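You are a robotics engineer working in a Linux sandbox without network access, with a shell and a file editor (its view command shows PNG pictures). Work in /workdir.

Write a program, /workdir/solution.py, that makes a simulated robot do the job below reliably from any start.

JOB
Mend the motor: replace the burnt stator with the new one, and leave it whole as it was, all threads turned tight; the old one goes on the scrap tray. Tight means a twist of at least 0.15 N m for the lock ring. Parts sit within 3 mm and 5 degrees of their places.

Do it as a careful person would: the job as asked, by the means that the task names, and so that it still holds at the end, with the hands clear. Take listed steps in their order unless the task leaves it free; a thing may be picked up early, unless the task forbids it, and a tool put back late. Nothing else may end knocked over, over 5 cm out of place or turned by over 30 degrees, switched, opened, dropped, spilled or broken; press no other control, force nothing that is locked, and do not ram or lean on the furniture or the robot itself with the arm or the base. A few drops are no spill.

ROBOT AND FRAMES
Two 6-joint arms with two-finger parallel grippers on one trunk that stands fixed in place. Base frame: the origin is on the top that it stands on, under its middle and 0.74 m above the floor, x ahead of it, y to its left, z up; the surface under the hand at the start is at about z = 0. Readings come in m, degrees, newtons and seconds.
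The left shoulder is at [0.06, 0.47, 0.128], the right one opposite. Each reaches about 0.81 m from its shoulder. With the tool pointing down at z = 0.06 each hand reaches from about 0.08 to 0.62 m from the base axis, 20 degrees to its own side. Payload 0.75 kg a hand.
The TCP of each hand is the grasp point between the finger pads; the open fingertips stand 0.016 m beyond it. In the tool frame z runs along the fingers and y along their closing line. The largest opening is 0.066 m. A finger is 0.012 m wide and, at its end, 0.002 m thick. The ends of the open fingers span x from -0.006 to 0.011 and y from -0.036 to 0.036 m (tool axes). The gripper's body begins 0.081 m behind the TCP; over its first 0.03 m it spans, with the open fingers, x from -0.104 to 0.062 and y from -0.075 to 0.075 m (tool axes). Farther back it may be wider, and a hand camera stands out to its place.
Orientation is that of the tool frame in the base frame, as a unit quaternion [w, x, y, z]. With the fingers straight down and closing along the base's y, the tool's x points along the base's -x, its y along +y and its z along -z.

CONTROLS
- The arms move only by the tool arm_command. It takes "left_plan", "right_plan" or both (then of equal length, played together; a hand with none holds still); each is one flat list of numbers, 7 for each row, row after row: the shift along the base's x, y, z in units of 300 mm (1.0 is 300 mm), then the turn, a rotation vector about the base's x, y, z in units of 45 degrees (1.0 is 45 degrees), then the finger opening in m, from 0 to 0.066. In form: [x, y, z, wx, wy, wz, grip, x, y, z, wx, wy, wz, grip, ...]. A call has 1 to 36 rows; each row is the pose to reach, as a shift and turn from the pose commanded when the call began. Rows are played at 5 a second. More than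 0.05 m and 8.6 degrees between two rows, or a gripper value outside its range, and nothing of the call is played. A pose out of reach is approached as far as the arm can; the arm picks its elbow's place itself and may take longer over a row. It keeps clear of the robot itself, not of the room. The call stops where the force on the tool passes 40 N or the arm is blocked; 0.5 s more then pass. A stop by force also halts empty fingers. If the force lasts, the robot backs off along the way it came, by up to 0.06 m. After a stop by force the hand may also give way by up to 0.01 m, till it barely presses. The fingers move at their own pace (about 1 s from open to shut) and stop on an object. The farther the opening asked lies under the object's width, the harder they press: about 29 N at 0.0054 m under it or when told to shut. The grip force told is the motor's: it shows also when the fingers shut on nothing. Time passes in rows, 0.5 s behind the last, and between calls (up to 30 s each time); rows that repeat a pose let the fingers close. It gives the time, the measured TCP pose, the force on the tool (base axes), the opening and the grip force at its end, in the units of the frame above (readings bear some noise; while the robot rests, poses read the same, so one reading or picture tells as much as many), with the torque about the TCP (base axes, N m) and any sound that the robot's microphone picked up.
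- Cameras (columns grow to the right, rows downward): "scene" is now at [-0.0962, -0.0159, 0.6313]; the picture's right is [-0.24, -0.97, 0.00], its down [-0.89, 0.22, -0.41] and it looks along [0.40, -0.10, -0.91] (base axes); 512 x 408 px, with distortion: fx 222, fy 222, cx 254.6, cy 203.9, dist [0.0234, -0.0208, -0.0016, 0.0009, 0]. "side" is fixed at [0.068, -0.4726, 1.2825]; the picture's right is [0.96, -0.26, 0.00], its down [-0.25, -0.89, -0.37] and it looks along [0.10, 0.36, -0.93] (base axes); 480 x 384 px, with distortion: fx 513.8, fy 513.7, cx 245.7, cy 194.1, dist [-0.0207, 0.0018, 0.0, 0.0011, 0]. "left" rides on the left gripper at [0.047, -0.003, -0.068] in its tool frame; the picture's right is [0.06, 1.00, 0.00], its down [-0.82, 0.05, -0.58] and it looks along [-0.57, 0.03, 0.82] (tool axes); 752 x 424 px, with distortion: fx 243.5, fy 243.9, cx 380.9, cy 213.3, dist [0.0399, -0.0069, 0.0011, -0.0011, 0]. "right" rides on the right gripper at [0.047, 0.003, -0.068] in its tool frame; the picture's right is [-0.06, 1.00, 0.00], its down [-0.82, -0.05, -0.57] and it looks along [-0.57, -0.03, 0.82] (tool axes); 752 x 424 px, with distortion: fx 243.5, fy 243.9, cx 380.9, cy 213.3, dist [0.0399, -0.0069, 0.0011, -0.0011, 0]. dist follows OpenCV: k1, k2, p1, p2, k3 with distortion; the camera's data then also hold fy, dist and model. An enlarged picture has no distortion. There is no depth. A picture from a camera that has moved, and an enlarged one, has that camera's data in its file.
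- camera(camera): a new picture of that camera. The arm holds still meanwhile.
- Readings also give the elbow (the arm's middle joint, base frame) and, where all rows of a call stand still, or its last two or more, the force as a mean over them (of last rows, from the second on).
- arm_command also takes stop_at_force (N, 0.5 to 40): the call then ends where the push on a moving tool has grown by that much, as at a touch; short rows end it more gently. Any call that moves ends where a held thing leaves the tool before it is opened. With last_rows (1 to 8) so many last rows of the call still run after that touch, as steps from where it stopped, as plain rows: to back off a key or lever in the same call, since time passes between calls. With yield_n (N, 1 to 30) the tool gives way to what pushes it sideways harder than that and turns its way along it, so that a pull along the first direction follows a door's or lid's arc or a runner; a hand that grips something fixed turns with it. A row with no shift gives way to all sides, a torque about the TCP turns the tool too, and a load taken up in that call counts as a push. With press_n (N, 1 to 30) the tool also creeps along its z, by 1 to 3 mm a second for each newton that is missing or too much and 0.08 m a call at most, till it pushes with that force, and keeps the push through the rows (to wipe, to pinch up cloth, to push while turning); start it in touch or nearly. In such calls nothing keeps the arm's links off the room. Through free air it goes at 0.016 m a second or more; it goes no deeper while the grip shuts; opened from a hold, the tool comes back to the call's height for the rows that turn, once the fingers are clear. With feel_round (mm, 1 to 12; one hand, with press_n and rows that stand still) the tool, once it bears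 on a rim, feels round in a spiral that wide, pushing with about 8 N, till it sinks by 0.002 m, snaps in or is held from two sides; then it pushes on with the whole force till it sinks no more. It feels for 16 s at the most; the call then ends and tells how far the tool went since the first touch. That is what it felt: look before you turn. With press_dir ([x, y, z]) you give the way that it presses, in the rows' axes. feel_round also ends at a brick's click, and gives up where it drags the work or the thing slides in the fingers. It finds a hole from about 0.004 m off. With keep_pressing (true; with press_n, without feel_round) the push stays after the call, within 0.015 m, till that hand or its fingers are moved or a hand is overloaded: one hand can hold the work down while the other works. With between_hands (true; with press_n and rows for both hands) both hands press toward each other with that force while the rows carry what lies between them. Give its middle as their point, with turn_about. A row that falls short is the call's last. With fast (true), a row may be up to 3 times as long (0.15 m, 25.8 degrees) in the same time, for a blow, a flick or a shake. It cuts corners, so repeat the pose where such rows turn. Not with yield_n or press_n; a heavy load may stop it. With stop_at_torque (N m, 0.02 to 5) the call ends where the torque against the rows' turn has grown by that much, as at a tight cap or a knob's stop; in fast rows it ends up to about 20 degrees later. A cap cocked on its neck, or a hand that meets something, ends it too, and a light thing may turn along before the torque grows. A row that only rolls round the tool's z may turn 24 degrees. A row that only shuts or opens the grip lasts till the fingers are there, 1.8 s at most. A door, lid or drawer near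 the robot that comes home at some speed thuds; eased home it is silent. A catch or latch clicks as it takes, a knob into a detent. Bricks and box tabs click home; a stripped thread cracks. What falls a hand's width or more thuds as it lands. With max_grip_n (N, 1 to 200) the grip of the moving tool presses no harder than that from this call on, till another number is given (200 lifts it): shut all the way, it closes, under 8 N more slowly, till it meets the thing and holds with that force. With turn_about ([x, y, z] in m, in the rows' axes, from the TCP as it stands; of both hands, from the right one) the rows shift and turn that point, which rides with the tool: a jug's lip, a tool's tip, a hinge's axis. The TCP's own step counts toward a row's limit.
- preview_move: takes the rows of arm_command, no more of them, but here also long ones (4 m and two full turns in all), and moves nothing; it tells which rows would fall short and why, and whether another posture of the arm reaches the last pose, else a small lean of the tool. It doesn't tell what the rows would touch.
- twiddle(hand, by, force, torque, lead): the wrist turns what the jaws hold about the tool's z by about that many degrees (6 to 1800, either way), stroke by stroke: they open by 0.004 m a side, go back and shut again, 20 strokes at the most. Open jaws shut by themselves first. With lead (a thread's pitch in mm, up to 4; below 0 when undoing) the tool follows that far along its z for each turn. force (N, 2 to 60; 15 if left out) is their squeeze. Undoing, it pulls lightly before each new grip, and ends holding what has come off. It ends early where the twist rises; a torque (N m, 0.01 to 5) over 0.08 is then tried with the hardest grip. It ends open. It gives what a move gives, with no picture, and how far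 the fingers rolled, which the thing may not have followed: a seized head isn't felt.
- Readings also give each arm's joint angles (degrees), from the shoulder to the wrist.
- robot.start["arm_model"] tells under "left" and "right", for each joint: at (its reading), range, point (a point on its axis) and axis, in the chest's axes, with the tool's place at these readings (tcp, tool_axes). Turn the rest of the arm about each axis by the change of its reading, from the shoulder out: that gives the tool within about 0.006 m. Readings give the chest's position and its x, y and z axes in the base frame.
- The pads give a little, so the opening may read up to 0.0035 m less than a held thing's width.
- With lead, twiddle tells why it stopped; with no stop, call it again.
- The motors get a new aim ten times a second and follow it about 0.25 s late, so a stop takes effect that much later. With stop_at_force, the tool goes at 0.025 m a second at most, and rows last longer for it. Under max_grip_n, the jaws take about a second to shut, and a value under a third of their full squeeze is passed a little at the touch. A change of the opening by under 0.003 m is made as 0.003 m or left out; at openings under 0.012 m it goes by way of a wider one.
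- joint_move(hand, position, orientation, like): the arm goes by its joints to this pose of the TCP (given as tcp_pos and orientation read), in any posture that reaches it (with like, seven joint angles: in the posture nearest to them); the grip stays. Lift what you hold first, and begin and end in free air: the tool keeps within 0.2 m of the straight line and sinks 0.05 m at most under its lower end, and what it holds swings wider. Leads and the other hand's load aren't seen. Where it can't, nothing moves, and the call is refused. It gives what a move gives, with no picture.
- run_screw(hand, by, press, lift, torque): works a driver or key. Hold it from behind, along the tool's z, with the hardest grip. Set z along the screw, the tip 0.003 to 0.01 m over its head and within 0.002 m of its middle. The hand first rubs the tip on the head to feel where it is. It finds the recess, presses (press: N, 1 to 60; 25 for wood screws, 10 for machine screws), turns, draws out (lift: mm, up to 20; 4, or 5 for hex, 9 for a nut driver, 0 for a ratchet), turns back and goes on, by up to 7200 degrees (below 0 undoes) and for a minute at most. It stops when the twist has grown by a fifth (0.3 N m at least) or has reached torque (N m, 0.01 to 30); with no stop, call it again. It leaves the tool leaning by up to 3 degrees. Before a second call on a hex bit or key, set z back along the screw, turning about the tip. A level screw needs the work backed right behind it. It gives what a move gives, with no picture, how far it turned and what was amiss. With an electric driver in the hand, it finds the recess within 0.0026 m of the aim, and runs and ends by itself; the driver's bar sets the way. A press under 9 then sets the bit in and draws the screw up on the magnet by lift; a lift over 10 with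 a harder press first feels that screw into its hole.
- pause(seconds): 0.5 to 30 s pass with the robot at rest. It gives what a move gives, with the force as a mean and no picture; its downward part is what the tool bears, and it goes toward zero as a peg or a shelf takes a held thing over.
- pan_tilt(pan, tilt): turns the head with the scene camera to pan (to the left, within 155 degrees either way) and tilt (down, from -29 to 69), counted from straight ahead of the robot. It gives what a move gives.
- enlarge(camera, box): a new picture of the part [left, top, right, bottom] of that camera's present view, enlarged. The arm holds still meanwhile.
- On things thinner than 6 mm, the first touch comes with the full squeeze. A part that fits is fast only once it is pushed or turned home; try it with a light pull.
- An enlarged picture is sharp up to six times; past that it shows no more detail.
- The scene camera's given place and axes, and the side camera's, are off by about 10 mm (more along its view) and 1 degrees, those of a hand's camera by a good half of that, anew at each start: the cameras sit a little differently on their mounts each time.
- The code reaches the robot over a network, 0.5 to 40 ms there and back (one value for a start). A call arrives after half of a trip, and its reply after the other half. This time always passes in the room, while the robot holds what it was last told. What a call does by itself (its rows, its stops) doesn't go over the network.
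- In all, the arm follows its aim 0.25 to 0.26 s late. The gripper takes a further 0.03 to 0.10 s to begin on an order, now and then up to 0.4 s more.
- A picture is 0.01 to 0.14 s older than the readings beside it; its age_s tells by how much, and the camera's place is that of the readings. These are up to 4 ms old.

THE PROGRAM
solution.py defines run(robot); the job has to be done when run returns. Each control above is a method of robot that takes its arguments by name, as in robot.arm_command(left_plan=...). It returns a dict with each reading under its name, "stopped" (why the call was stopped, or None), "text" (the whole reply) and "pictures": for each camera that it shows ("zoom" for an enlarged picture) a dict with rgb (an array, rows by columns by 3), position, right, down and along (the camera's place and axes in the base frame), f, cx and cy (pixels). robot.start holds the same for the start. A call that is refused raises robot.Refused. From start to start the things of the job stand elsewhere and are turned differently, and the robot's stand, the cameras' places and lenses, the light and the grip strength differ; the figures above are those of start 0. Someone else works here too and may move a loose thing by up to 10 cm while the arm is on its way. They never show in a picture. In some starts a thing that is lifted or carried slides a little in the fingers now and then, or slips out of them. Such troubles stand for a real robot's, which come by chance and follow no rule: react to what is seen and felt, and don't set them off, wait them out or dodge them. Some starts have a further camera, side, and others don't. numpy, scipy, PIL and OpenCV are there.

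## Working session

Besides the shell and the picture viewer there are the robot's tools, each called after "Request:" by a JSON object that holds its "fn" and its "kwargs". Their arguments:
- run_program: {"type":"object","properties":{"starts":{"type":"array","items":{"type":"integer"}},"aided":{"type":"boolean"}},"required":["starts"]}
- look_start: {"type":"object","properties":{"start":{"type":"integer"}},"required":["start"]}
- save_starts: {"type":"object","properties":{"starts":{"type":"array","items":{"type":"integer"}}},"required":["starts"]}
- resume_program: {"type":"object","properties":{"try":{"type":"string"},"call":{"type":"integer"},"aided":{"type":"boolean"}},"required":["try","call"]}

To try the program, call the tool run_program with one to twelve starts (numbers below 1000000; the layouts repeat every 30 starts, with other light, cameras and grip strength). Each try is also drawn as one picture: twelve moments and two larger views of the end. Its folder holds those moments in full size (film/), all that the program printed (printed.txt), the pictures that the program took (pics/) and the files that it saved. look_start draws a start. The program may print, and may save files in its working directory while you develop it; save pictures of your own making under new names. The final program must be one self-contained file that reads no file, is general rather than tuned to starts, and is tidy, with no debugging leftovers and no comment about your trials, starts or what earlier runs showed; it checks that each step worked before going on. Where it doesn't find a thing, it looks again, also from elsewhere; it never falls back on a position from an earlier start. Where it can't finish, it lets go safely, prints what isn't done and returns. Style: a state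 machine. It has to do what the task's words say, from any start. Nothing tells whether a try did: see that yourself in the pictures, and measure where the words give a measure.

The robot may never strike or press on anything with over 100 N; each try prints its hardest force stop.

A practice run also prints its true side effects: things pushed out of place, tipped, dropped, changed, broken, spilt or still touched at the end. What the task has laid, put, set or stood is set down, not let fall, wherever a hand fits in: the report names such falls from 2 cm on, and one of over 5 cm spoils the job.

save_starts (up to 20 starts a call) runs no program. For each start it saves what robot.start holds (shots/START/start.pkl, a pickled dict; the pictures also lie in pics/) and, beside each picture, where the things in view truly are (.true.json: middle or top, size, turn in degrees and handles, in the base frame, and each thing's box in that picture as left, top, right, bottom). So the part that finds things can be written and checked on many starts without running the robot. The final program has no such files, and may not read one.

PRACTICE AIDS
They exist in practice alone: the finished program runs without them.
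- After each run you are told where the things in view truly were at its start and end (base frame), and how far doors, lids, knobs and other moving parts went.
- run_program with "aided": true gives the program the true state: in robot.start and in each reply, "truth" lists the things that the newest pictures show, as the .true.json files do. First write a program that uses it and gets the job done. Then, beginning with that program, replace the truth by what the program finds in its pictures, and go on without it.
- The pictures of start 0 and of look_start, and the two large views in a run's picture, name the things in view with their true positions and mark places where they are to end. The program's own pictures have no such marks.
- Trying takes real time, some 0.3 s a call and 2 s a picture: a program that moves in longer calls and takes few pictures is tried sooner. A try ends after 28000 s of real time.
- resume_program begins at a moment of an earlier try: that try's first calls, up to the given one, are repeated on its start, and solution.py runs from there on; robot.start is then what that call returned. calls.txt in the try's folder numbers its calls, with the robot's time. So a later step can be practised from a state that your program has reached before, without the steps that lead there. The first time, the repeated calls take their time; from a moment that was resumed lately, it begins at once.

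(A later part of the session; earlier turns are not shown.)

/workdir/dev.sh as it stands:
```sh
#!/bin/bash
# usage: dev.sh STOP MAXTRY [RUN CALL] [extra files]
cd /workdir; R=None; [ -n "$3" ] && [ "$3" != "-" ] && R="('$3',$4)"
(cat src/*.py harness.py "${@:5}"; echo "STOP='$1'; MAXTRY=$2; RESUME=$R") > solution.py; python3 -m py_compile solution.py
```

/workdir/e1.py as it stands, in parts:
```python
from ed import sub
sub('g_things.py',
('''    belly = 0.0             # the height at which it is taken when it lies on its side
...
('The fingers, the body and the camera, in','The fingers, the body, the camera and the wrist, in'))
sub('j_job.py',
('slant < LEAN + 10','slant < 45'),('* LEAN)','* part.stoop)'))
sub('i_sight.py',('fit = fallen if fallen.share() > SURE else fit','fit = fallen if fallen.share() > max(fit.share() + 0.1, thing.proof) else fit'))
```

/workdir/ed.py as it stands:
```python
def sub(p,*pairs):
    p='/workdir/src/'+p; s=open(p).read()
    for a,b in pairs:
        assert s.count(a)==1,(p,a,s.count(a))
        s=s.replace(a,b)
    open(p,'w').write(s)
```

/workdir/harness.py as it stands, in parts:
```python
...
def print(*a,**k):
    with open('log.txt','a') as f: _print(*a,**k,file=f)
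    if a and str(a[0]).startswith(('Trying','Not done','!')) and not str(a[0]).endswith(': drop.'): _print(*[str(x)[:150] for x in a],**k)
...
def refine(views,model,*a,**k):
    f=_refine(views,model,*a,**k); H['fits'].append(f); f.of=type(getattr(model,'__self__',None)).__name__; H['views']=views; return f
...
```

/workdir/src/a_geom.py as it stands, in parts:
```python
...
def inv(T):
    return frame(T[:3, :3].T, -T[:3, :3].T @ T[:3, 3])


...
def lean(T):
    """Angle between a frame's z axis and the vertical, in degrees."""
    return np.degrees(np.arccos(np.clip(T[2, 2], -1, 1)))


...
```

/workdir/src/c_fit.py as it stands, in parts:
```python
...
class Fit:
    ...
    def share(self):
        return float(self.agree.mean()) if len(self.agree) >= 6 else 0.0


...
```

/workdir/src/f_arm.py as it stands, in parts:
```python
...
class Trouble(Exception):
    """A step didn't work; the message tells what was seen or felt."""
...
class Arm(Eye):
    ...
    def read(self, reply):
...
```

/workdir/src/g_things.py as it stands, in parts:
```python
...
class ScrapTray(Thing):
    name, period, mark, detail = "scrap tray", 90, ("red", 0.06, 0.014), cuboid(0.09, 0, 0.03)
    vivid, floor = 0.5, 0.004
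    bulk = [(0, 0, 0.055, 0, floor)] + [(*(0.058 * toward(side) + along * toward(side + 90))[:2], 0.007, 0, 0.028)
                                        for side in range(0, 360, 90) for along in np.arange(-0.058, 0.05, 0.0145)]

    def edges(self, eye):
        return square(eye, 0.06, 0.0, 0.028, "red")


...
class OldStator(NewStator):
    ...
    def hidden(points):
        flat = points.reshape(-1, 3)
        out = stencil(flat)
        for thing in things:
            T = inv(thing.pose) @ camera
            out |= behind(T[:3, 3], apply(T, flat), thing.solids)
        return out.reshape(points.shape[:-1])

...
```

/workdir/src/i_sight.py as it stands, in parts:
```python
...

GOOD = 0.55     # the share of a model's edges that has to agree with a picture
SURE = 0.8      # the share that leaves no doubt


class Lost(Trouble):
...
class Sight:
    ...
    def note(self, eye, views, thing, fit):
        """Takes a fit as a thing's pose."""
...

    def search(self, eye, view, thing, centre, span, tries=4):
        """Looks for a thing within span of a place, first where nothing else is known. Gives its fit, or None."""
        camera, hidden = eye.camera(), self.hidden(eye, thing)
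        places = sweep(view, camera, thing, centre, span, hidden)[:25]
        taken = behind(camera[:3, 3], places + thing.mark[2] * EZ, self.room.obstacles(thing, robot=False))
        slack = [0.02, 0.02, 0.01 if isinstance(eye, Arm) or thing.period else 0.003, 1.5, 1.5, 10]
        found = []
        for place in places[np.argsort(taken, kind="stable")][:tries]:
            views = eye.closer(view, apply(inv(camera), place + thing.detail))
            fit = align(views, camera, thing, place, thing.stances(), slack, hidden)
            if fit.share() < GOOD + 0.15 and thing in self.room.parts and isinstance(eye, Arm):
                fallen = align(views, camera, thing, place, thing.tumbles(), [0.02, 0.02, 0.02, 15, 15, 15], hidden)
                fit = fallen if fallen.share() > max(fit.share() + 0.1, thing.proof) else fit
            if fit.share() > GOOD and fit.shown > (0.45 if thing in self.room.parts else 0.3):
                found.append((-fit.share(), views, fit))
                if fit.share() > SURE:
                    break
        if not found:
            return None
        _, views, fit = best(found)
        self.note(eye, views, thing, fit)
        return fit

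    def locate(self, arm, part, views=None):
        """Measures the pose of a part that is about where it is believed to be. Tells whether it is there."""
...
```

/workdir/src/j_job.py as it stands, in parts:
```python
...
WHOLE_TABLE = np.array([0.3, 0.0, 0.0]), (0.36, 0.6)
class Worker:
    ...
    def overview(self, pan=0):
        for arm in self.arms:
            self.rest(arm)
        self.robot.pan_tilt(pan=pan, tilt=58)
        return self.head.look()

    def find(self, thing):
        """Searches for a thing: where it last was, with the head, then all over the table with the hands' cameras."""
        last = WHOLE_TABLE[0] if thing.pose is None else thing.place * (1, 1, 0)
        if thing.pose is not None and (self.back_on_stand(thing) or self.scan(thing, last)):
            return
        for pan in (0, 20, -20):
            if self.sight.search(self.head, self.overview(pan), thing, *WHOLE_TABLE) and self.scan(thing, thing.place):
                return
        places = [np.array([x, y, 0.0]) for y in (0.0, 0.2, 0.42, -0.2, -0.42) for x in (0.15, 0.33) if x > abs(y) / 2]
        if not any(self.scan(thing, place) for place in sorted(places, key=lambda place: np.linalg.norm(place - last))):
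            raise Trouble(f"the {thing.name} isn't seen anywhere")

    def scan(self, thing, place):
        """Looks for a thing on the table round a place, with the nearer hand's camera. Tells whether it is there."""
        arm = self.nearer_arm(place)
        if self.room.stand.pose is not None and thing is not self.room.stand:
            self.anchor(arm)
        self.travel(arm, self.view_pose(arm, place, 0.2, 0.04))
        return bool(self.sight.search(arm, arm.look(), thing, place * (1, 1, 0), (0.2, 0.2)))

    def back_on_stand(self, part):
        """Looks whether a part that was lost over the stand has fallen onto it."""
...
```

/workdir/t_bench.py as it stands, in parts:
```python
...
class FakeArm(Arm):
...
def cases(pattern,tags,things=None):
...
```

View /workdir/v/a.png

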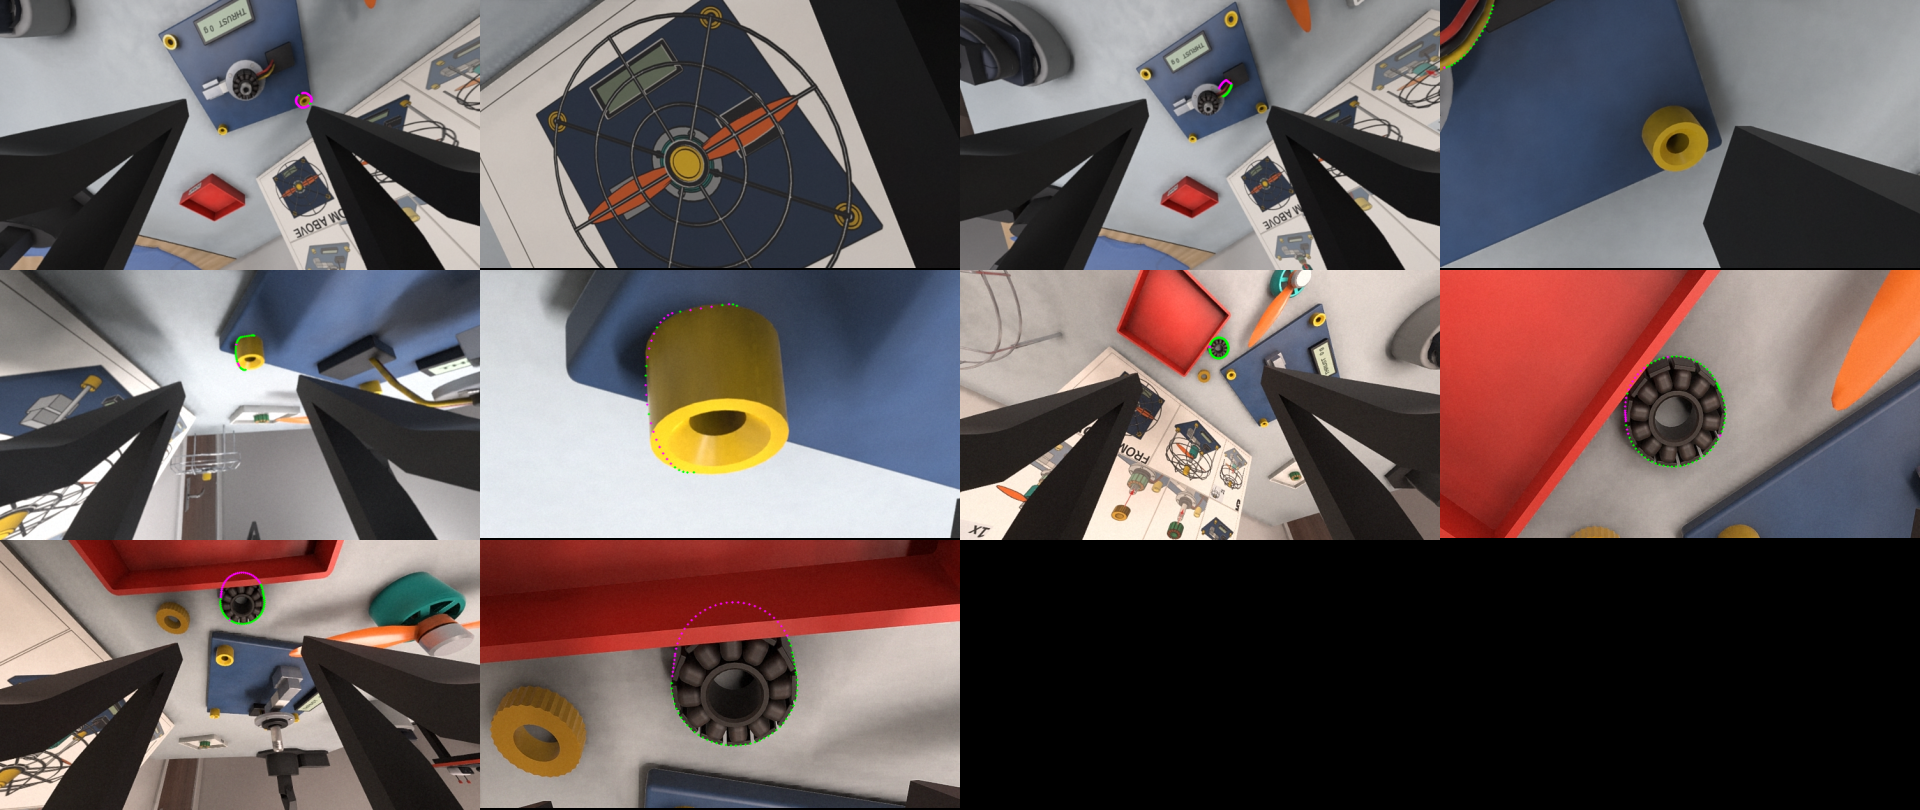

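```bash
cd /workdir; cat > t_x.py <<'EOF'
from t_bench import *
out=collections.defaultdict(list)
for run,l,vs,room,th in cases('runs/04[145]_*',['search'],['Ring','OldStator','NewStator','Rotor']):
    if l['pose'] is None or np.allclose(l['pose'],l['pre']): continue
    arm=FakeArm(l,vs); S=Sight(room); hid=S.hidden(arm,th); T=inv(l['cam'])@l['pose']
    f=refine(vs,th.model,T,[.003]*3+[3]*3,[6,4],hid)
    out[l['thing'],lean(l['pose'])>20].append((round(f.share(),2),run[5:]+':%d'%l['call']))
for k,v in sorted(out.items()): v.sort(); print(k,len(v),v[:7],[s for s,_ in v[7:]][:12])
EOF
python3 t_x.py
```

```text
('NewStator', np.False_) 16 [(0.65, '044_start15:361'), (0.67, '045_start18:290'), (0.68, '044_start17:273'), (0.78, '045_start18:296'), (0.81, '044_start17:250'), (0.81, '045_start36:323'), (0.83, '044_start17:278')] [0.87, 0.87, 0.88, 0.89, 0.89, 0.9, 0.91, 0.92, 0.96]
('NewStator', np.True_) 2 [(0.69, '045_start9:284'), (0.85, '045_start9:338')] []
('OldStator', np.False_) 9 [(0.62, '045_start36:283'), (0.78, '044_start15:304'), (0.85, '045_start36:257'), (0.86, '044_start15:298'), (0.91, '045_start36:277'), (0.92, '045_start33:320'), (0.94, '044_start18:303')] [0.98, 0.99]
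('OldStator', np.True_) 2 [(0.87, '044_start18:308'), (0.93, '045_start33:279')] []
('Ring', np.False_) 28 [(0.61, '045_start33:411'), (0.84, '044_start15:241'), (0.92, '045_start36:385'), (0.94, '044_start15:417'), (0.94, '044_start18:246'), (0.94, '045_start33:220'), (0.94, '045_start33:225')] [0.96, 0.96, 0.97, 0.98, 0.98, 0.98, 0.98, 0.99, 0.99, 0.99, 0.99, 0.99]
('Ring', np.True_) 5 [(0.11, '045_start44:234'), (0.73, '045_start44:296'), (0.96, '044_start16:182'), (0.98, '041_start3:267'), (0.99, '044_start18:206')] []
('Rotor', np.False_) 17 [(0.78, '045_start36:595'), (0.82, '045_start10:564'), (0.84, '044_start15:627'), (0.84, '044_start15:650'), (0.85, '045_start36:624'), (0.86, '044_start17:577'), (0.87, '045_start18:581')] [0.9, 0.91, 0.91, 0.92, 0.92, 0.92, 0.93, 0.94, 0.95, 0.96]
('Rotor', np.True_) 3 [(0.8, '044_start15:88'), (0.8, '045_start16:94'), (0.81, '044_start15:96')] []
```

```bash
cd /workdir; cat > t_e.py <<'EOF'
from ed import sub
sub('g_things.py',
('''    vivid, floor = 0.5, 0.004
''','''    vivid, floor = 0.5, 0.004
    solids = [((x, y, 0), (x + dx, y + dy, 0.027))
              for x, y, dx, dy in ((-0.059, -0.059, 0.118, 0.003), (-0.059, 0.056, 0.118, 0.003),
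                                   (-0.059, -0.059, 0.003, 0.118), (0.056, -0.059, 0.003, 0.118))]
'''))
s=open('src/i_sight.py').read().replace('GOOD + 0.15','CLEAR'); open('src/i_sight.py','w').write(s)
sub('i_sight.py',
('''GOOD = 0.55     # the share of a model's edges that has to agree with a picture
SURE = 0.8      # the share that leaves no doubt
''','''GOOD = 0.55     # the share of a model's edges that has to agree with a picture
CLEAR = 0.7     # the share from which no other pose is tried
SURE = 0.77     # the share from which no other place is tried
'''),
('''    def search(self, eye, view, thing, centre, span, tries=4):
        """Looks for a thing within span of a place, first where nothing else is known. Gives its fit, or None."""''',
'''    def search(self, eye, view, thing, centre, span, tries=4, least=GOOD):
        """Looks for a thing within span of a place, first where nothing else is known. Gives its fit, or None."""'''),
('if fit.share() > GOOD and fit.shown > (0.45','if fit.share() > least and fit.shown > (0.45'))
sub('j_job.py',
('''        last = WHOLE_TABLE[0] if thing.pose is None else thing.place * (1, 1, 0)
        if thing.pose is not None and (self.back_on_stand(thing) or self.scan(thing, last)):
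            return
        for pan in (0, 20, -20):
            if self.sight.search(self.head, self.overview(pan), thing, *WHOLE_TABLE) and self.scan(thing, thing.place):
                return
        places = [np.array([x, y, 0.0]) for y in (0.0, 0.2, 0.42, -0.2, -0.42) for x in (0.15, 0.33) if x > abs(y) / 2]
        if not any(self.scan(thing, place) for place in sorted(places, key=lambda place: np.linalg.norm(place - last))):
            raise Trouble(f"the {thing.name} isn't seen anywhere")

    def scan(self, thing, place):
''','''        if thing.pose is not None and self.back_on_stand(thing):
            return
        last = WHOLE_TABLE[0] if thing.pose is None else thing.place * (1, 1, 0)
        for least in (SURE, GOOD):
            if any(self.scan(thing, place, least) for place in self.likely_places(thing, last)):
                return
        raise Trouble(f"the {thing.name} isn't seen anywhere")

    def likely_places(self, thing, last):
        yield last
        for pan in (0, 20, -20):
            if self.sight.search(self.head, self.overview(pan), thing, *WHOLE_TABLE):
                yield thing.place
        places = [np.array([x, y, 0.0]) for y in (0.0, 0.2, 0.42, -0.2, -0.42) for x in (0.15, 0.33) if x > abs(y) / 2]
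        yield from sorted(places, key=lambda place: np.linalg.norm(place - last))

    def scan(self, thing, place, least):
'''),
('place * (1, 1, 0), (0.2, 0.2)))','place * (1, 1, 0), (0.2, 0.2), least=least))'))
EOF
python3 t_e.py; cat > t_x.py <<'EOF'
from t_bench import *
for pat,T,calls in (('runs/045_start36','OldStator',(257,263,277,283)),('runs/045_start36','ScrapTray',range(999)),('runs/045_start33','ScrapTray',range(999)),('runs/045_start33','OldStator',range(999))):
  for run,l,vs,room,th in cases(pat,['search','locate'],[T]):
    if l['call'] not in calls: continue
    arm=FakeArm(l,vs); S=Sight(room); got=[]; note=S.note; S.note=lambda e,v,t,f:(got.append(f),note(e,v,t,f))
    r=S.search(arm,vs[0],th,th.place*(1,1,0),(.13,.13),1) if l['tag']=='search' else S.locate(arm,th,vs)
    print(T,l['call'],l['tag'],got and (round(got[0].share(),2),round(got[0].shown,2)),th.place)
EOF
python3 t_x.py
```

```text
OldStator 257 search (0.98, 0.69) [ 0.2493 -0.2221  0.0023]
OldStator 263 search [] [ 0.2493 -0.2221  0.0025]
OldStator 277 search (0.98, 0.74) [ 0.249  -0.2218  0.0029]
OldStator 283 search (0.93, 0.62) [ 0.2483 -0.2211  0.0026]
ScrapTray 296 search (0.91, 0.54) [ 0.2706 -0.304  -0.    ]
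ScrapTray 268 search (0.9, 0.79) [ 0.2131 -0.2027  0.    ]
ScrapTray 331 search (1.0, 0.76) [ 0.2148 -0.2019 -0.    ]
OldStator 279 search [] [ 0.2087 -0.2075  0.    ]
OldStator 284 locate (0.73, 1.0) [ 0.1985 -0.2384  0.017 ]
OldStator 288 locate (0.8, 1.0) [ 0.1979 -0.2385  0.0195]
OldStator 320 search (0.93, 1.0) [ 0.3009 -0.5225  0.0005]
OldStator 324 locate (0.91, 1.0) [ 0.3012 -0.5223  0.0006]
OldStator 348 locate (1.0, 1.0) [ 0.2156 -0.2028  0.005 ]
```

```bash
cd /workdir; ./dev.sh END 7 - -
```

```text
(no output)
```

Request:
{"fn": "run_program", "kwargs": {"starts": [30,32,34,35,37,38,41,42,43,46,47,49], "aided": true}}

```text
start 30: the program ran to its end; ended at 977 s after 763 calls; force stops 0; side effects: none; picture: runs/046_start30/film.png
truly, at the start (base frame, m): thrust stand middle [0.205, 0.009, 0.043], turned -43.0 degrees; new stator middle [0.314, 0.251, 0.012], turned -85.0 degrees; lock ring middle [0.205, 0.009, 0.08], turned -43.0 degrees; propeller rotor middle [0.205, 0.009, 0.087], turned -43.0 degrees; wire guard middle [0.205, 0.009, 0.085], turned -43.0 degrees; scrap tray top [0.316, -0.287, 0.004], turned -76.0 degrees; motor leaflet middle [0.544, 0.072, 0.133], turned -84.0 degrees; scrap tray middle [0.316, -0.287, 0.014], turned -76.0 degrees; spares tray middle [0.314, 0.251, 0.007], turned -85.0 degrees
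truly, at the end (base frame, m): thrust stand middle [0.205, 0.009, 0.043], turned -43.0 degrees; new stator middle [0.206, 0.009, 0.069], turned -42.0 degrees; lock ring middle [0.205, 0.009, 0.08], turned -88.0 degrees; propeller rotor middle [0.205, 0.009, 0.087], turned -44.0 degrees; wire guard middle [0.205, 0.009, 0.085], turned -44.0 degrees; burnt stator middle [0.317, -0.284, 0.012], turned -119.0 degrees; scrap tray top [0.316, -0.287, 0.004], turned -76.0 degrees; scrap tray middle [0.316, -0.287, 0.014], turned -76.0 degrees; spares tray middle [0.314, 0.251, 0.007], turned -85.0 degrees
Trying to unscrew the lock ring: the left arm was stopped: stopped in row 14 (left hand): the held thing left the tool; the commanded pose is now the 
Trying to fit the new stator: the left arm was stopped: stopped in row 3 (left hand): the held thing left the tool; the commanded pose is now the meas
!== END call 763 t=977.1 real 1579s cpu 150s

start 32: the program ran to its end; ended at 777 s after 643 calls; force stops 0; side effects: none; picture: runs/046_start32/film.png
truly, at the start (base frame, m): thrust stand middle [0.26, 0.059, 0.043], turned -76.0 degrees; new stator middle [0.365, 0.297, 0.012], turned -54.0 degrees; lock ring middle [0.26, 0.059, 0.08], turned -76.0 degrees; propeller rotor middle [0.26, 0.059, 0.087], turned -76.0 degrees; wire guard middle [0.26, 0.059, 0.085], turned -76.0 degrees; burnt stator middle [0.26, 0.059, 0.069], turned -76.0 degrees; scrap tray top [0.313, -0.227, 0.004], turned -74.0 degrees; motor leaflet middle [0.566, -0.033, 0.133], turned -96.0 degrees; spares tray middle [0.365, 0.297, 0.007], turned -54.0 degrees; scrap tray middle [0.313, -0.227, 0.014], turned -74.0 degrees
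truly, at the end (base frame, m): thrust stand middle [0.26, 0.059, 0.043], turned -76.0 degrees; new stator middle [0.26, 0.059, 0.069], turned -44.0 degrees; lock ring middle [0.26, 0.059, 0.08], turned 68.0 degrees; propeller rotor middle [0.26, 0.059, 0.087], turned -75.0 degrees; wire guard middle [0.26, 0.059, 0.085], turned -76.0 degrees; burnt stator middle [0.313, -0.226, 0.012], turned -119.0 degrees; scrap tray top [0.313, -0.227, 0.004], turned -74.0 degrees; spares tray middle [0.365, 0.297, 0.007], turned -54.0 degrees; scrap tray middle [0.313, -0.227, 0.014], turned -74.0 degrees
!== END call 643 t=776.6 real 1258s cpu 41s

start 34: the program ran to its end; ended at 803 s after 649 calls; force stops 0; side effects: none; picture: runs/046_start34/film.png
truly, at the start (base frame, m): thrust stand middle [0.197, -0.001, 0.043], turned -83.0 degrees; new stator middle [0.301, 0.214, 0.012], turned -96.0 degrees; propeller rotor middle [0.197, -0.001, 0.087], turned -83.0 degrees; wire guard middle [0.197, -0.001, 0.085], turned -83.0 degrees; scrap tray top [0.275, -0.26, 0.004], turned -110.0 degrees; spares tray middle [0.301, 0.214, 0.007], turned -96.0 degrees; motor leaflet middle [0.528, 0.027, 0.133], turned -79.0 degrees; scrap tray middle [0.275, -0.26, 0.014], turned -110.0 degrees
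truly, at the end (base frame, m): thrust stand middle [0.197, 0.0, 0.043], turned -83.0 degrees; new stator middle [0.197, 0.0, 0.069], turned -83.0 degrees; lock ring middle [0.197, 0.0, 0.08], turned 108.0 degrees; propeller rotor middle [0.197, 0.0, 0.087], turned -83.0 degrees; wire guard middle [0.197, 0.0, 0.085], turned -83.0 degrees; burnt stator middle [0.276, -0.262, 0.012], turned -106.0 degrees; scrap tray top [0.275, -0.26, 0.004], turned -110.0 degrees; scrap tray middle [0.275, -0.26, 0.014], turned -110.0 degrees; spares tray middle [0.301, 0.214, 0.007], turned -96.0 degrees
!== END call 649 t=802.6 real 1271s cpu 60s

start 35: the program ran to its end; ended at 750 s after 595 calls; force stops 0; side effects: none; picture: runs/046_start35/film.png
truly, at the start (base frame, m): thrust stand middle [0.194, -0.05, 0.043], turned -103.0 degrees; new stator middle [0.226, 0.239, 0.012], turned -58.0 degrees; propeller rotor middle [0.194, -0.05, 0.087], turned -103.0 degrees; wire guard middle [0.194, -0.05, 0.085], turned -103.0 degrees; scrap tray top [0.217, -0.336, 0.004], turned -71.0 degrees; motor leaflet middle [0.465, -0.042, 0.133], turned -82.0 degrees; scrap tray middle [0.217, -0.336, 0.014], turned -71.0 degrees; spares tray middle [0.226, 0.239, 0.007], turned -58.0 degrees
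truly, at the end (base frame, m): thrust stand middle [0.194, -0.05, 0.043], turned -103.0 degrees; new stator middle [0.194, -0.05, 0.069], turned -66.0 degrees; lock ring middle [0.194, -0.05, 0.08], turned 148.0 degrees; propeller rotor middle [0.194, -0.05, 0.087], turned -103.0 degrees; wire guard middle [0.194, -0.05, 0.085], turned -104.0 degrees; burnt stator middle [0.219, -0.337, 0.012], turned -62.0 degrees; scrap tray top [0.216, -0.336, 0.004], turned -71.0 degrees; scrap tray middle [0.216, -0.336, 0.014], turned -71.0 degrees; spares tray middle [0.226, 0.239, 0.007], turned -58.0 degrees
!== END call 595 t=749.6 real 1129s cpu 41s

start 37: the program ran to its end; ended at 710 s after 580 calls; force stops 0; side effects: none; picture: runs/046_start37/film.png
truly, at the start (base frame, m): thrust stand middle [0.192, 0.038, 0.043], turned -82.0 degrees; new stator middle [0.284, 0.249, 0.012], turned -75.0 degrees; lock ring middle [0.192, 0.038, 0.08], turned -82.0 degrees; propeller rotor middle [0.192, 0.038, 0.087], turned -82.0 degrees; wire guard middle [0.192, 0.038, 0.085], turned -82.0 degrees; scrap tray top [0.317, -0.202, 0.004], turned -107.0 degrees; scrap tray middle [0.317, -0.202, 0.014], turned -107.0 degrees; spares tray middle [0.284, 0.249, 0.007], turned -75.0 degrees; motor leaflet middle [0.53, 0.089, 0.133], turned -87.0 degrees
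truly, at the end (base frame, m): thrust stand middle [0.192, 0.038, 0.043], turned -82.0 degrees; new stator middle [0.192, 0.038, 0.069], turned -81.0 degrees; lock ring middle [0.192, 0.038, 0.08], turned -100.0 degrees; propeller rotor middle [0.192, 0.038, 0.087], turned -82.0 degrees; wire guard middle [0.192, 0.038, 0.085], turned -82.0 degrees; burnt stator middle [0.316, -0.2, 0.012], turned 178.0 degrees; scrap tray top [0.317, -0.202, 0.004], turned -107.0 degrees; spares tray middle [0.284, 0.249, 0.007], turned -75.0 degrees; scrap tray middle [0.317, -0.202, 0.014], turned -107.0 degrees
!== END call 580 t=709.8 real 1123s cpu 34s

start 38: the program ran to its end; ended at 753 s after 636 calls; force stops 0; side effects: none; picture: runs/046_start38/film.png
truly, at the start (base frame, m): thrust stand middle [0.243, -0.026, 0.043], turned -114.0 degrees; new stator middle [0.295, 0.237, 0.012], turned -72.0 degrees; lock ring middle [0.243, -0.026, 0.08], turned -114.0 degrees; propeller rotor middle [0.243, -0.026, 0.087], turned -114.0 degrees; wire guard middle [0.243, -0.026, 0.085], turned -114.0 degrees; scrap tray top [0.367, -0.334, 0.004], turned -83.0 degrees; motor leaflet middle [0.539, 0.036, 0.133], turned -83.0 degrees; scrap tray middle [0.367, -0.334, 0.014], turned -83.0 degrees; spares tray middle [0.295, 0.237, 0.007], turned -72.0 degrees
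truly, at the end (base frame, m): thrust stand middle [0.243, -0.026, 0.043], turned -114.0 degrees; new stator middle [0.244, -0.026, 0.069], turned -84.0 degrees; lock ring middle [0.243, -0.026, 0.08], turned -157.0 degrees; propeller rotor middle [0.243, -0.026, 0.087], turned -113.0 degrees; wire guard middle [0.243, -0.026, 0.085], turned -114.0 degrees; burnt stator middle [0.369, -0.331, 0.012], turned -135.0 degrees; scrap tray top [0.367, -0.334, 0.004], turned -83.0 degrees; scrap tray middle [0.367, -0.334, 0.014], turned -83.0 degrees; spares tray middle [0.294, 0.237, 0.007], turned -72.0 degrees
!== END call 636 t=753.5 real 1141s cpu 42s

start 41: the program ran to its end; ended at 878 s after 697 calls; force stops 0; side effects: none; picture: runs/046_start41/film.png
truly, at the start (base frame, m): thrust stand middle [0.285, -0.005, 0.043], turned -140.0 degrees; new stator middle [0.352, 0.252, 0.012], turned -65.0 degrees; lock ring middle [0.285, -0.005, 0.08], turned -140.0 degrees; propeller rotor middle [0.285, -0.005, 0.087], turned -140.0 degrees; wire guard middle [0.285, -0.005, 0.085], turned -140.0 degrees; burnt stator middle [0.285, -0.005, 0.069], turned -140.0 degrees; scrap tray top [0.278, -0.267, 0.004], turned -51.0 degrees; spares tray middle [0.352, 0.252, 0.007], turned -65.0 degrees; motor leaflet middle [0.554, -0.074, 0.133], turned -89.0 degrees; scrap tray middle [0.278, -0.267, 0.014], turned -51.0 degrees
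truly, at the end (base frame, m): thrust stand middle [0.285, -0.006, 0.043], turned -140.0 degrees; new stator middle [0.285, -0.005, 0.069], turned -80.0 degrees; lock ring middle [0.285, -0.006, 0.08], turned 18.0 degrees; propeller rotor middle [0.285, -0.006, 0.087], turned -143.0 degrees; wire guard middle [0.285, -0.006, 0.085], turned -140.0 degrees; burnt stator middle [0.282, -0.268, 0.012], turned -119.0 degrees; scrap tray top [0.278, -0.267, 0.004], turned -51.0 degrees; scrap tray middle [0.278, -0.267, 0.014], turned -51.0 degrees; spares tray middle [0.352, 0.252, 0.007], turned -65.0 degrees
Trying to take the guard off: the thrust stand isn't seen where it was expected.
!== END call 697 t=878.0 real 1379s cpu 74s

start 42: the program ran to its end; ended at 775 s after 656 calls; force stops 0; side effects: none; picture: runs/046_start42/film.png
truly, at the start (base frame, m): thrust stand middle [0.196, 0.067, 0.043], turned -110.0 degrees; new stator middle [0.247, 0.282, 0.012], turned -76.0 degrees; lock ring middle [0.196, 0.067, 0.08], turned -110.0 degrees; propeller rotor middle [0.196, 0.067, 0.087], turned -110.0 degrees; wire guard middle [0.196, 0.067, 0.085], turned -110.0 degrees; scrap tray top [0.212, -0.177, 0.004], turned -86.0 degrees; motor leaflet middle [0.466, 0.085, 0.133], turned -91.0 degrees; scrap tray middle [0.212, -0.177, 0.014], turned -86.0 degrees; spares tray middle [0.247, 0.282, 0.007], turned -76.0 degrees
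truly, at the end (base frame, m): thrust stand middle [0.196, 0.067, 0.043], turned -110.0 degrees; new stator middle [0.196, 0.067, 0.069], turned -79.0 degrees; lock ring middle [0.196, 0.067, 0.08], turned -149.0 degrees; propeller rotor middle [0.196, 0.067, 0.087], turned -110.0 degrees; wire guard middle [0.196, 0.067, 0.085], turned -110.0 degrees; burnt stator middle [0.213, -0.175, 0.012], turned -135.0 degrees; scrap tray top [0.212, -0.177, 0.004], turned -86.0 degrees; spares tray middle [0.247, 0.282, 0.007], turned -76.0 degrees; scrap tray middle [0.212, -0.177, 0.014], turned -86.0 degrees; motor leaflet middle [0.466, 0.085, 0.133], turned -91.0 degrees
Trying to take the guard off: the left arm was stopped: stopped in row 4 (left hand): the held thing left the tool; the commanded pose is now the meas
Trying to push the guard on: the left arm was stopped: stopped in row 4 (left hand): the held thing left the tool; the commanded pose is now the measu
!== END call 656 t=774.6 real 1227s cpu 41s

start 43: the program ran to its end; ended at 757 s after 616 calls; force stops 0; side effects: none; picture: runs/046_start43/film.png
truly, at the start (base frame, m): thrust stand middle [0.306, -0.054, 0.043], turned -102.0 degrees; new stator middle [0.343, 0.178, 0.012], turned -109.0 degrees; lock ring middle [0.306, -0.054, 0.08], turned -102.0 degrees; propeller rotor middle [0.306, -0.054, 0.087], turned -102.0 degrees; wire guard middle [0.306, -0.054, 0.085], turned -102.0 degrees; burnt stator middle [0.306, -0.054, 0.069], turned -102.0 degrees; scrap tray top [0.288, -0.309, 0.004], turned -73.0 degrees; scrap tray middle [0.288, -0.309, 0.014], turned -73.0 degrees; spares tray middle [0.343, 0.178, 0.007], turned -109.0 degrees; motor leaflet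 middle [0.558, -0.029, 0.133], turned -87.0 degrees
truly, at the end (base frame, m): thrust stand middle [0.306, -0.054, 0.043], turned -102.0 degrees; new stator middle [0.307, -0.054, 0.069], turned -100.0 degrees; lock ring middle [0.306, -0.054, 0.08], turned 62.0 degrees; propeller rotor middle [0.306, -0.054, 0.087], turned -101.0 degrees; wire guard middle [0.306, -0.054, 0.085], turned -102.0 degrees; burnt stator middle [0.29, -0.311, 0.012], turned -135.0 degrees; scrap tray top [0.288, -0.309, 0.004], turned -73.0 degrees; scrap tray middle [0.288, -0.309, 0.014], turned -73.0 degrees; spares tray middle [0.343, 0.178, 0.007], turned -109.0 degrees
!== END call 616 t=756.6 real 1172s cpu 42s

start 46: the program ran to its end; ended at 794 s after 636 calls; force stops 0; side effects: none; picture: runs/046_start46/film.png
truly, at the start (base frame, m): thrust stand middle [0.202, 0.023, 0.043], turned -115.0 degrees; new stator middle [0.24, 0.258, 0.012], turned -98.0 degrees; propeller rotor middle [0.202, 0.023, 0.087], turned -115.0 degrees; wire guard middle [0.202, 0.023, 0.085], turned -115.0 degrees; scrap tray top [0.168, -0.249, 0.004], turned -122.0 degrees; motor leaflet middle [0.464, 0.005, 0.133], turned -88.0 degrees; spares tray middle [0.24, 0.258, 0.007], turned -98.0 degrees; scrap tray middle [0.168, -0.249, 0.014], turned -122.0 degrees
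truly, at the end (base frame, m): thrust stand middle [0.202, 0.023, 0.043], turned -115.0 degrees; new stator middle [0.201, 0.023, 0.069], turned -144.0 degrees; lock ring middle [0.202, 0.023, 0.08], turned 62.0 degrees; propeller rotor middle [0.202, 0.023, 0.087], turned -114.0 degrees; wire guard middle [0.202, 0.023, 0.085], turned -115.0 degrees; burnt stator middle [0.167, -0.246, 0.012], turned -75.0 degrees; scrap tray top [0.168, -0.249, 0.004], turned -122.0 degrees; spares tray middle [0.24, 0.258, 0.007], turned -98.0 degrees; scrap tray middle [0.168, -0.249, 0.014], turned -122.0 degrees
!== END call 636 t=794.1 real 1287s cpu 43s

start 47: the program ran to its end; ended at 733 s after 607 calls; force stops 0; side effects: none; picture: runs/046_start47/film.png
truly, at the start (base frame, m): thrust stand middle [0.29, -0.036, 0.043], turned -142.0 degrees; new stator middle [0.33, 0.23, 0.012], turned -110.0 degrees; lock ring middle [0.29, -0.036, 0.08], turned -142.0 degrees; propeller rotor middle [0.29, -0.036, 0.087], turned -142.0 degrees; wire guard middle [0.29, -0.036, 0.085], turned -142.0 degrees; burnt stator middle [0.29, -0.036, 0.069], turned -142.0 degrees; scrap tray top [0.443, -0.311, 0.004], turned -106.0 degrees; motor leaflet middle [0.564, 0.057, 0.133], turned -89.0 degrees; spares tray middle [0.33, 0.23, 0.007], turned -110.0 degrees; scrap tray middle [0.443, -0.311, 0.014], turned -106.0 degrees
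truly, at the end (base frame, m): thrust stand middle [0.289, -0.038, 0.043], turned -142.0 degrees; new stator middle [0.29, -0.038, 0.069], turned -79.0 degrees; lock ring middle [0.289, -0.038, 0.08], turned -161.0 degrees; propeller rotor middle [0.289, -0.038, 0.087], turned -142.0 degrees; wire guard middle [0.289, -0.038, 0.085], turned -142.0 degrees; burnt stator middle [0.443, -0.311, 0.012], turned 149.0 degrees; scrap tray top [0.443, -0.311, 0.004], turned -106.0 degrees; scrap tray middle [0.443, -0.311, 0.014], turned -106.0 degrees; spares tray middle [0.33, 0.23, 0.007], turned -110.0 degrees
!== END call 607 t=732.9 real 1191s cpu 42s

start 49: the program ran to its end; ended at 834 s after 699 calls; force stops 0; side effects: none; picture: runs/046_start49/film.png
truly, at the start (base frame, m): thrust stand middle [0.227, -0.067, 0.043], turned -73.0 degrees; new stator middle [0.285, 0.229, 0.012], turned -95.0 degrees; propeller rotor middle [0.227, -0.067, 0.087], turned -73.0 degrees; wire guard middle [0.227, -0.067, 0.085], turned -73.0 degrees; scrap tray top [0.292, -0.324, 0.004], turned -94.0 degrees; scrap tray middle [0.292, -0.324, 0.014], turned -94.0 degrees; motor leaflet middle [0.503, -0.084, 0.133], turned -96.0 degrees; spares tray middle [0.285, 0.229, 0.007], turned -95.0 degrees
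truly, at the end (base frame, m): thrust stand middle [0.227, -0.067, 0.043], turned -74.0 degrees; new stator middle [0.227, -0.067, 0.069], turned -67.0 degrees; lock ring middle [0.227, -0.067, 0.08], turned 15.0 degrees; propeller rotor middle [0.227, -0.067, 0.087], turned -71.0 degrees; wire guard middle [0.227, -0.067, 0.085], turned -73.0 degrees; burnt stator middle [0.293, -0.324, 0.012], turned -30.0 degrees; scrap tray top [0.292, -0.324, 0.004], turned -94.0 degrees; scrap tray middle [0.292, -0.324, 0.014], turned -94.0 degrees; spares tray middle [0.285, 0.229, 0.007], turned -95.0 degrees; motor leaflet middle [0.503, -0.084, 0.133], turned -96.0 degrees
Trying to put the lock ring on: the lock ring isn't seen where it was expected.
Trying to put the lock ring on: the lock ring isn't between the fingers, which shut to 12 mm.
Trying to put the lock ring on: the lock ring isn't between the fingers, which shut to 12 mm.
!== END call 699 t=834.0 real 1276s cpu 53s
```

```bash
cd /workdir; for r in 046_start35 046_start49 045_start18 045_start36 046_start47; do echo $r; awk '/== FIT_STATOR/{f=1} /== RING_ON/{f=0} f' runs/$r/log.txt | grep "search\|locate\|grip\|release" | sed -E 's/tip=.*part=/part=/' | cut -c1-130 | tail -5; grep "believed thrust" runs/$r/log.txt; done; echo; grep -B8 -A8 "isn't seen" runs/046_start41/log.txt | cut -c1-200
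```

```text
046_start35
  [223] search: left True 0.85/6 shown 1.00 new stator [216.7 243.9   6.8] yaw 22.9 moved [-0.3 -0.5  6.8]
  [227] locate: True 0.85/1 shown 1.00 new stator [217.  243.7   6.7] yaw 25.1 moved [ 0.3 -0.3 -0.1]
  [234] grip: tilt 10 hold [-0.1  0.5  0.6] l part=[217.  243.7   6.7] lean 0.0 yaw 25.1
  [272] release: l part=[187.3 -46.6  63.8] lean 0.3 yaw 17.1
  [274] locate: True 0.77/1 shown 0.88 new stator [186.6 -46.4  62.9] yaw 10.7 moved [ 0.   0.  -0.9]
  believed thrust stand [186.6 -46.4  -0. ] yaw -12.8
046_start49
  [226] search: left True 0.88/6 shown 1.00 new stator [294.3 210.    7.4] yaw -8.2 moved [-4.1 -1.6  7.4]
  [230] locate: True 0.81/1 shown 1.00 new stator [294.1 209.9   6.4] yaw -12.3 moved [-0.2 -0.1 -1. ]
  [234] grip: tilt 15 hold [ 0.  -0.2 -0.6] l part=[294.1 209.9   6.4] lean 0.0 yaw -12.3
  [270] release: l part=[236.9 -85.8  64.9] lean 0.4 yaw 16.2
  [272] locate: True 0.74/1 shown 0.88 new stator [236.5 -85.8  62.6] yaw 21.9 moved [ 0.   0.  -2.3]
  believed thrust stand [236.5 -85.8  -0. ] yaw 16.3
045_start18
  [296] search: left True 0.16/96 shown 1.00 new stator [299.1  84.3  15.2] yaw -49.5 moved [1.1 0.6 2.3]
  [300] locate: True 0.84/1 shown 1.00 new stator [298.5  84.3  14.1] yaw -47.2 moved [-0.6 -0.  -1.1]
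  [306] grip: tilt 20 hold [-0.3  0.  -0.3] l part=[298.5  84.3  14.1] lean 0.0 yaw -47.2
  [340] release: l part=[269.8  50.7  62.3] lean 0.2 yaw 17.8
  [342] locate: True 0.73/1 shown 0.88 new stator [269.3  50.7  62.5] yaw 27.4 moved [0.  0.  0.2]
  believed thrust stand [269.3  50.7   0. ] yaw -42.5
045_start36
  [323] search: left True 0.83/6 shown 1.00 new stator [345.2 229.2   5.3] yaw -15.0 moved [-3.   0.3  4.2]
  [327] locate: True 0.76/1 shown 1.00 new stator [345.2 229.4   5.1] yaw -18.2 moved [-0.   0.1 -0.2]
  [331] grip: tilt 20 hold [ 1.  -1.   0.4] l part=[345.2 229.4   5.1] lean 0.0 yaw -18.2
  [374] release: l part=[204.8 -91.   62.2] lean 0.2 yaw -9.8
  [376] locate: True 0.75/1 shown 0.86 new stator [204.8 -90.4  62.7] yaw -5.7 moved [0.  0.  0.5]
  believed thrust stand [204.8 -90.4  -0. ] yaw -9.9
046_start47
  [227] search: left True 0.86/6 shown 1.00 new stator [324.7 241.    5.1] yaw 5.5 moved [3.8 2.7 1.3]
  [231] locate: True 0.85/1 shown 1.00 new stator [324.6 240.3   4.4] yaw 6.8 moved [-0.  -0.7 -0.7]
  [233] grip: tilt 15 hold [-0.5  0.8 -0.8] l part=[324.6 240.3   4.4] lean 0.0 yaw 6.8
  [269] release: l part=[282.3 -27.9  62.1] lean 0.9 yaw 38.4
  [271] locate: True 0.74/1 shown 0.88 new stator [281.9 -27.9  62.6] yaw 45.3 moved [0.  0.  0.5]
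  believed thrust stand [281.9 -27.9   0. ] yaw 38.6

  [8] fingers: right 0.98 [-1.4 -2.   2. ]
  [9] fly: miss [ 0.6 -0.1  1.1] l tip=[369.3 470.2 250.5] roll=0 lean=[0.9 0.7] F=[-4.8  0.9 -3.2] w=0.066
  [10] fly: miss [-1.7  0.8  0.7] r tip=[ 371.9 -470.8  252.2] roll=-0 lean=[-1.2  0.5] F=[-5.2 -1.1 -3.5] w=0.066
  [16] search: scene True 0.10/132 shown 1.00 thrust stand [264.3   7.6  -0. ] yaw 39.9 
  [17] search: scene True 0.99/33 shown 1.00 scrap tray [ 263.1 -258.    -0. ] yaw 38.5 
  [18] search: scene True 0.78/6 shown 1.00 new stator [332.5 265.9   3. ] yaw -14.3 
== GUARD_OFF call 18 t=20.4 real 56s cpu 12s
  [19] fly: miss [-1.4 -0.9  1.1] l tip=[265.7   8.5 208.9] roll=-0 lean=[-0.2 -9.3] F=[-3.3  8.6 -3.5] w=0.066
Trying to take the guard off: the thrust stand isn't seen where it was expected.
== RECOVER call 20 t=39.4 real 70s cpu 14s
  [26] fly: miss [ 0.  -0.8  0.2] l tip=[248.1  44.9 199.8] roll=0 lean=[-0.   0.1] F=[ 4.8 -9.2  3.3] w=0.066
  [27] search: left False 0.59/33 shown 0.46 thrust stand [264.3   7.6  -0. ] yaw 39.9 moved [0. 0. 0.]
  [29] fly: miss [ 1.4  2.4 -5.4] l tip=[368.5 467.7 255.4] roll=1 lean=[ 0.1 -0.8] F=[ 6.4 -0.2  1.9] w=0.066
  [35] search: scene True 0.98/132 shown 0.36 thrust stand [264.4   7.6  -0. ] yaw 39.8 moved [ 0.1 -0.   0. ]
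  [37] fly: miss [0.1 0.7 0.1] l tip=[248.1  43.4 199.9] roll=0 lean=[0.1 0.1] F=[-3.5  7.6 -4.1] w=0.066
  [38] search: left False 0.62/33 shown 0.47 thrust stand [264.4   7.6  -0. ] yaw 39.8 moved [0. 0. 0.]
  [40] fly: miss [-1.1  1.6 -2.8] l tip=[371.  468.4 252.8] roll=0 lean=[ 0.2 -0.6] F=[ 5.8 -0.6  3.7] w=0.066
```

```bash
cd /workdir; awk '/== RING_ON/{f=1} /== TIGHTEN/{f=0} f' runs/046_start49/log.txt | cut -c1-190 | head -44; grep "locate: True.*lock" runs/046_start49/log.txt | sed -n 4,6p | cut -c1-150
```

```text
== RING_ON call 272 t=370.8 real 591s cpu 33s
  [276] fly: miss [ -0.1   2.5 -14.6] l tip=[370.1 467.4 264.6] roll=1 lean=[ 0.  -0.8] F=[3.7 0.7 0.5] w=0.0448
  [278] fly: miss [-0.  -0.1 -0.6] r tip=[ 288.1 -218.1   52.3] roll=-49 lean=[ 0.2 -0.2] F=[-0.6  0.3  1.3] w=0.0661
  [281] search: right False 0.47/180 shown 0.58 lock ring [ 288.1 -218.2   -0.2] yaw -91.6 moved [0. 0. 0.]
Trying to put the lock ring on: the lock ring isn't seen where it was expected.
== RECOVER call 281 t=390.9 real 620s cpu 38s
  [287] fly: miss [0.2 0.2 1.4] r tip=[236.3 -86.1 127.8] roll=0 lean=[1.5 0.6] F=[-4.  -7.4 -2. ] w=0.0661
  [289] stand: 0.91/2 corr [-0.3  0.1 -0.1] [ 0.   0.  -0.1] thrust stand [236.5 -85.8  -0. ] yaw 16.3
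  [289] locate: True 0.62/7 shown 1.00 lock ring [236.5 -85.8  81.9] yaw -91.6 moved [0.  0.  4.7]
== RING_ON call 289 t=402.9 real 634s cpu 38s
  [292] fly: miss [-3.4 -0.2  2.1] r tip=[239.8 -85.6 131.8] roll=-7 lean=[-0.3  0.2] F=[3.3 7.8 1. ] w=0.0661
  [293] stand: 0.92/2 corr [0.1 0.  0.1] [ 0.2 -0.1  0. ] thrust stand [236.5 -85.8  -0. ] yaw 16.3
  [297] stand: 0.91/2 corr [-0.  -0.2 -0.2] [-0.1  0.1 -0.1] thrust stand [236.5 -85.8  -0. ] yaw 16.3
  [297] locate: True 0.65/7 shown 1.00 lock ring [236.5 -85.8  82.3] yaw -91.4 moved [0.  0.  0.4]
Trying to put the lock ring on: the lock ring isn't between the fingers, which shut to 12 mm.
== RECOVER call 305 t=419.0 real 656s cpu 39s
  [311] fly: miss [-0.2 -0.3 -3.2] r tip=[236.7 -85.5 132.4] roll=0 lean=[ 0.2 -0.4] F=[3.2 7.8 1.1] w=0.0658
  [313] stand: 0.91/2 corr [ 0.  -0.  -0.1] [0.  0.  0.1] thrust stand [236.5 -85.8  -0. ] yaw 16.3
  [313] locate: True 0.61/7 shown 1.00 lock ring [236.5 -85.8  82.7] yaw -91.4 moved [0.  0.  5.5]
== RING_ON call 313 t=426.5 real 666s cpu 39s
  [316] fly: miss [ 0.4  0.7 -0.4] r tip=[236.1 -86.5 135.1] roll=-6 lean=[-0.1 -0. ] F=[-1.3 -7.  -1.9] w=0.0658
  [317] stand: 0.93/2 corr [-0.2  0.1  0.5] [ 0.2 -0.1 -0.1] thrust stand [236.5 -85.8  -0. ] yaw 16.3
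  [321] stand: 0.91/2 corr [ 0.3  0.1 -0.4] [-0.1  0.   0. ] thrust stand [236.5 -85.8  -0. ] yaw 16.3
  [321] locate: True 0.62/7 shown 1.00 lock ring [236.5 -85.8  82.2] yaw -91.3 moved [ 0.   0.  -0.5]
Trying to put the lock ring on: the lock ring isn't between the fingers, which shut to 12 mm.
== RECOVER call 327 t=440.3 real 684s cpu 40s
  [333] fly: miss [-0.4 -1.3 -2. ] r tip=[236.8 -84.5 131.2] roll=-0 lean=[ 0.1 -0.3] F=[3.1 8.  0.3] w=0.0658
  [335] stand: 0.91/2 corr [-0.1 -0.3  0. ] [-0.  0.  0.] thrust stand [236.5 -85.8  -0. ] yaw 16.3
  [335] locate: True 0.65/7 shown 1.00 lock ring [233.8 -89.8  85.7] yaw -91.5 moved [-2.7 -4.   8.5]
  [337] fly: miss [-2.1 -1.7 -2.2] r tip=[ 221.8 -120.5  202.2] roll=-0 lean=[ 0.  -0.6] F=[3.2 7.5 3. ] w=0.0658
  [339] search: right True 0.98/6 shown 1.00 lock ring [ 367.5 -225.3   -0.2] yaw -93.8 moved [ 131.  -139.5  -82.4]
== RING_ON call 339 t=450.6 real 701s cpu 42s
  [342] fly: miss [-0.2 -0.3  1.6] r tip=[ 367.7 -225.    53.1] roll=-54 lean=[  0.1 -27.8] F=[0.5 1.2 2.4] w=0.0658
  [344] search: right True 0.98/6 shown 1.00 lock ring [ 365.2 -228.3    0.7] yaw -93.9 moved [-2.3 -2.9  0.9]
  [348] locate: True 0.98/1 shown 1.00 lock ring [ 365.2 -227.6    0.8] yaw -93.9 moved [0.  0.6 0.1]
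  [351] grip: tilt 28 hold [0.1 1.  1.6] r tip=[ 364.5 -228.5    4.3] roll=-54 lean=[  0.3 -27.9] F=[-0.8  1.4  2.5] w=0.0227 part=[ 365.2 -227.6    0.8] lean 0.0 yaw -93.9
  [354] fly: miss [-4.5 -3.4 -0.2] r tip=[ 332.8 -226.7   33.6] roll=41 lean=[  0.4 -28. ] F=[1.5 0.3 2.1] w=0.0227 part=[ 332.  -225.8   30.2] lean 0.2 yaw -18.1
  [356] hold: 0.96 [ 0.3 -1.   0.1] [ 0.8 -0.2 -0.4] r tip=[ 332.8 -226.7   33.6] roll=41 lean=[  0.4 -28. ] F=[1.5 0.3 2.1] w=0.0227 part=[ 333.  -226.3   30. ] lean 0.8 yaw -18.1
  [365] feel: True 10.7:3 9.6:4 6.9:3 4.5:2 2.3:2 1.1:3 1.0:5 0.8:10
  [368] release: r tip=[ 328.  -229.6    5.1] roll=41 lean=[  1.2 -28.2] F=[-0.3  0.1 -4.1] w=0.0227 part=[ 328.2 -229.2    1.5] lean 0.5 yaw -18.0
  [370] locate: True 0.97/1 shown 1.00 lock ring [ 328.3 -229.5    0.9] yaw -18.0 moved [ 0.1 -0.3 -0.6]
  [375] fly: miss [-1.3  0.7 -1.3] r tip=[ 329.5 -230.2   54.2] roll=-135 lean=[0.  0.3] F=[ 5.2  5.2 -1.8] w=0.0655
  [377] search: right True 0.91/6 shown 1.00 lock ring [ 327.3 -230.6    0.2] yaw -17.9 moved [-1.  -1.2 -0.7]
  [381] locate: True 0.96/1 shown 1.00 lock ring [ 327.6 -230.8   -0.1] yaw -17.9 moved [ 0.4 -0.1 -0.3]
  [146] locate: True 0.94/1 shown 1.00 lock ring [236.5 -85.8  79.9] yaw -163.9 moved [ 1.  -0.6 -0.6]
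  [177] locate: True 0.96/1 shown 1.00 lock ring [ 288.1 -218.2   -0.2] yaw -91.6 moved [ 0.4 -0.3 -0.9]
  [289] locate: True 0.62/7 shown 1.00 lock ring [236.5 -85.8  81.9] yaw -91.6 moved [0.  0.  4.7]
```

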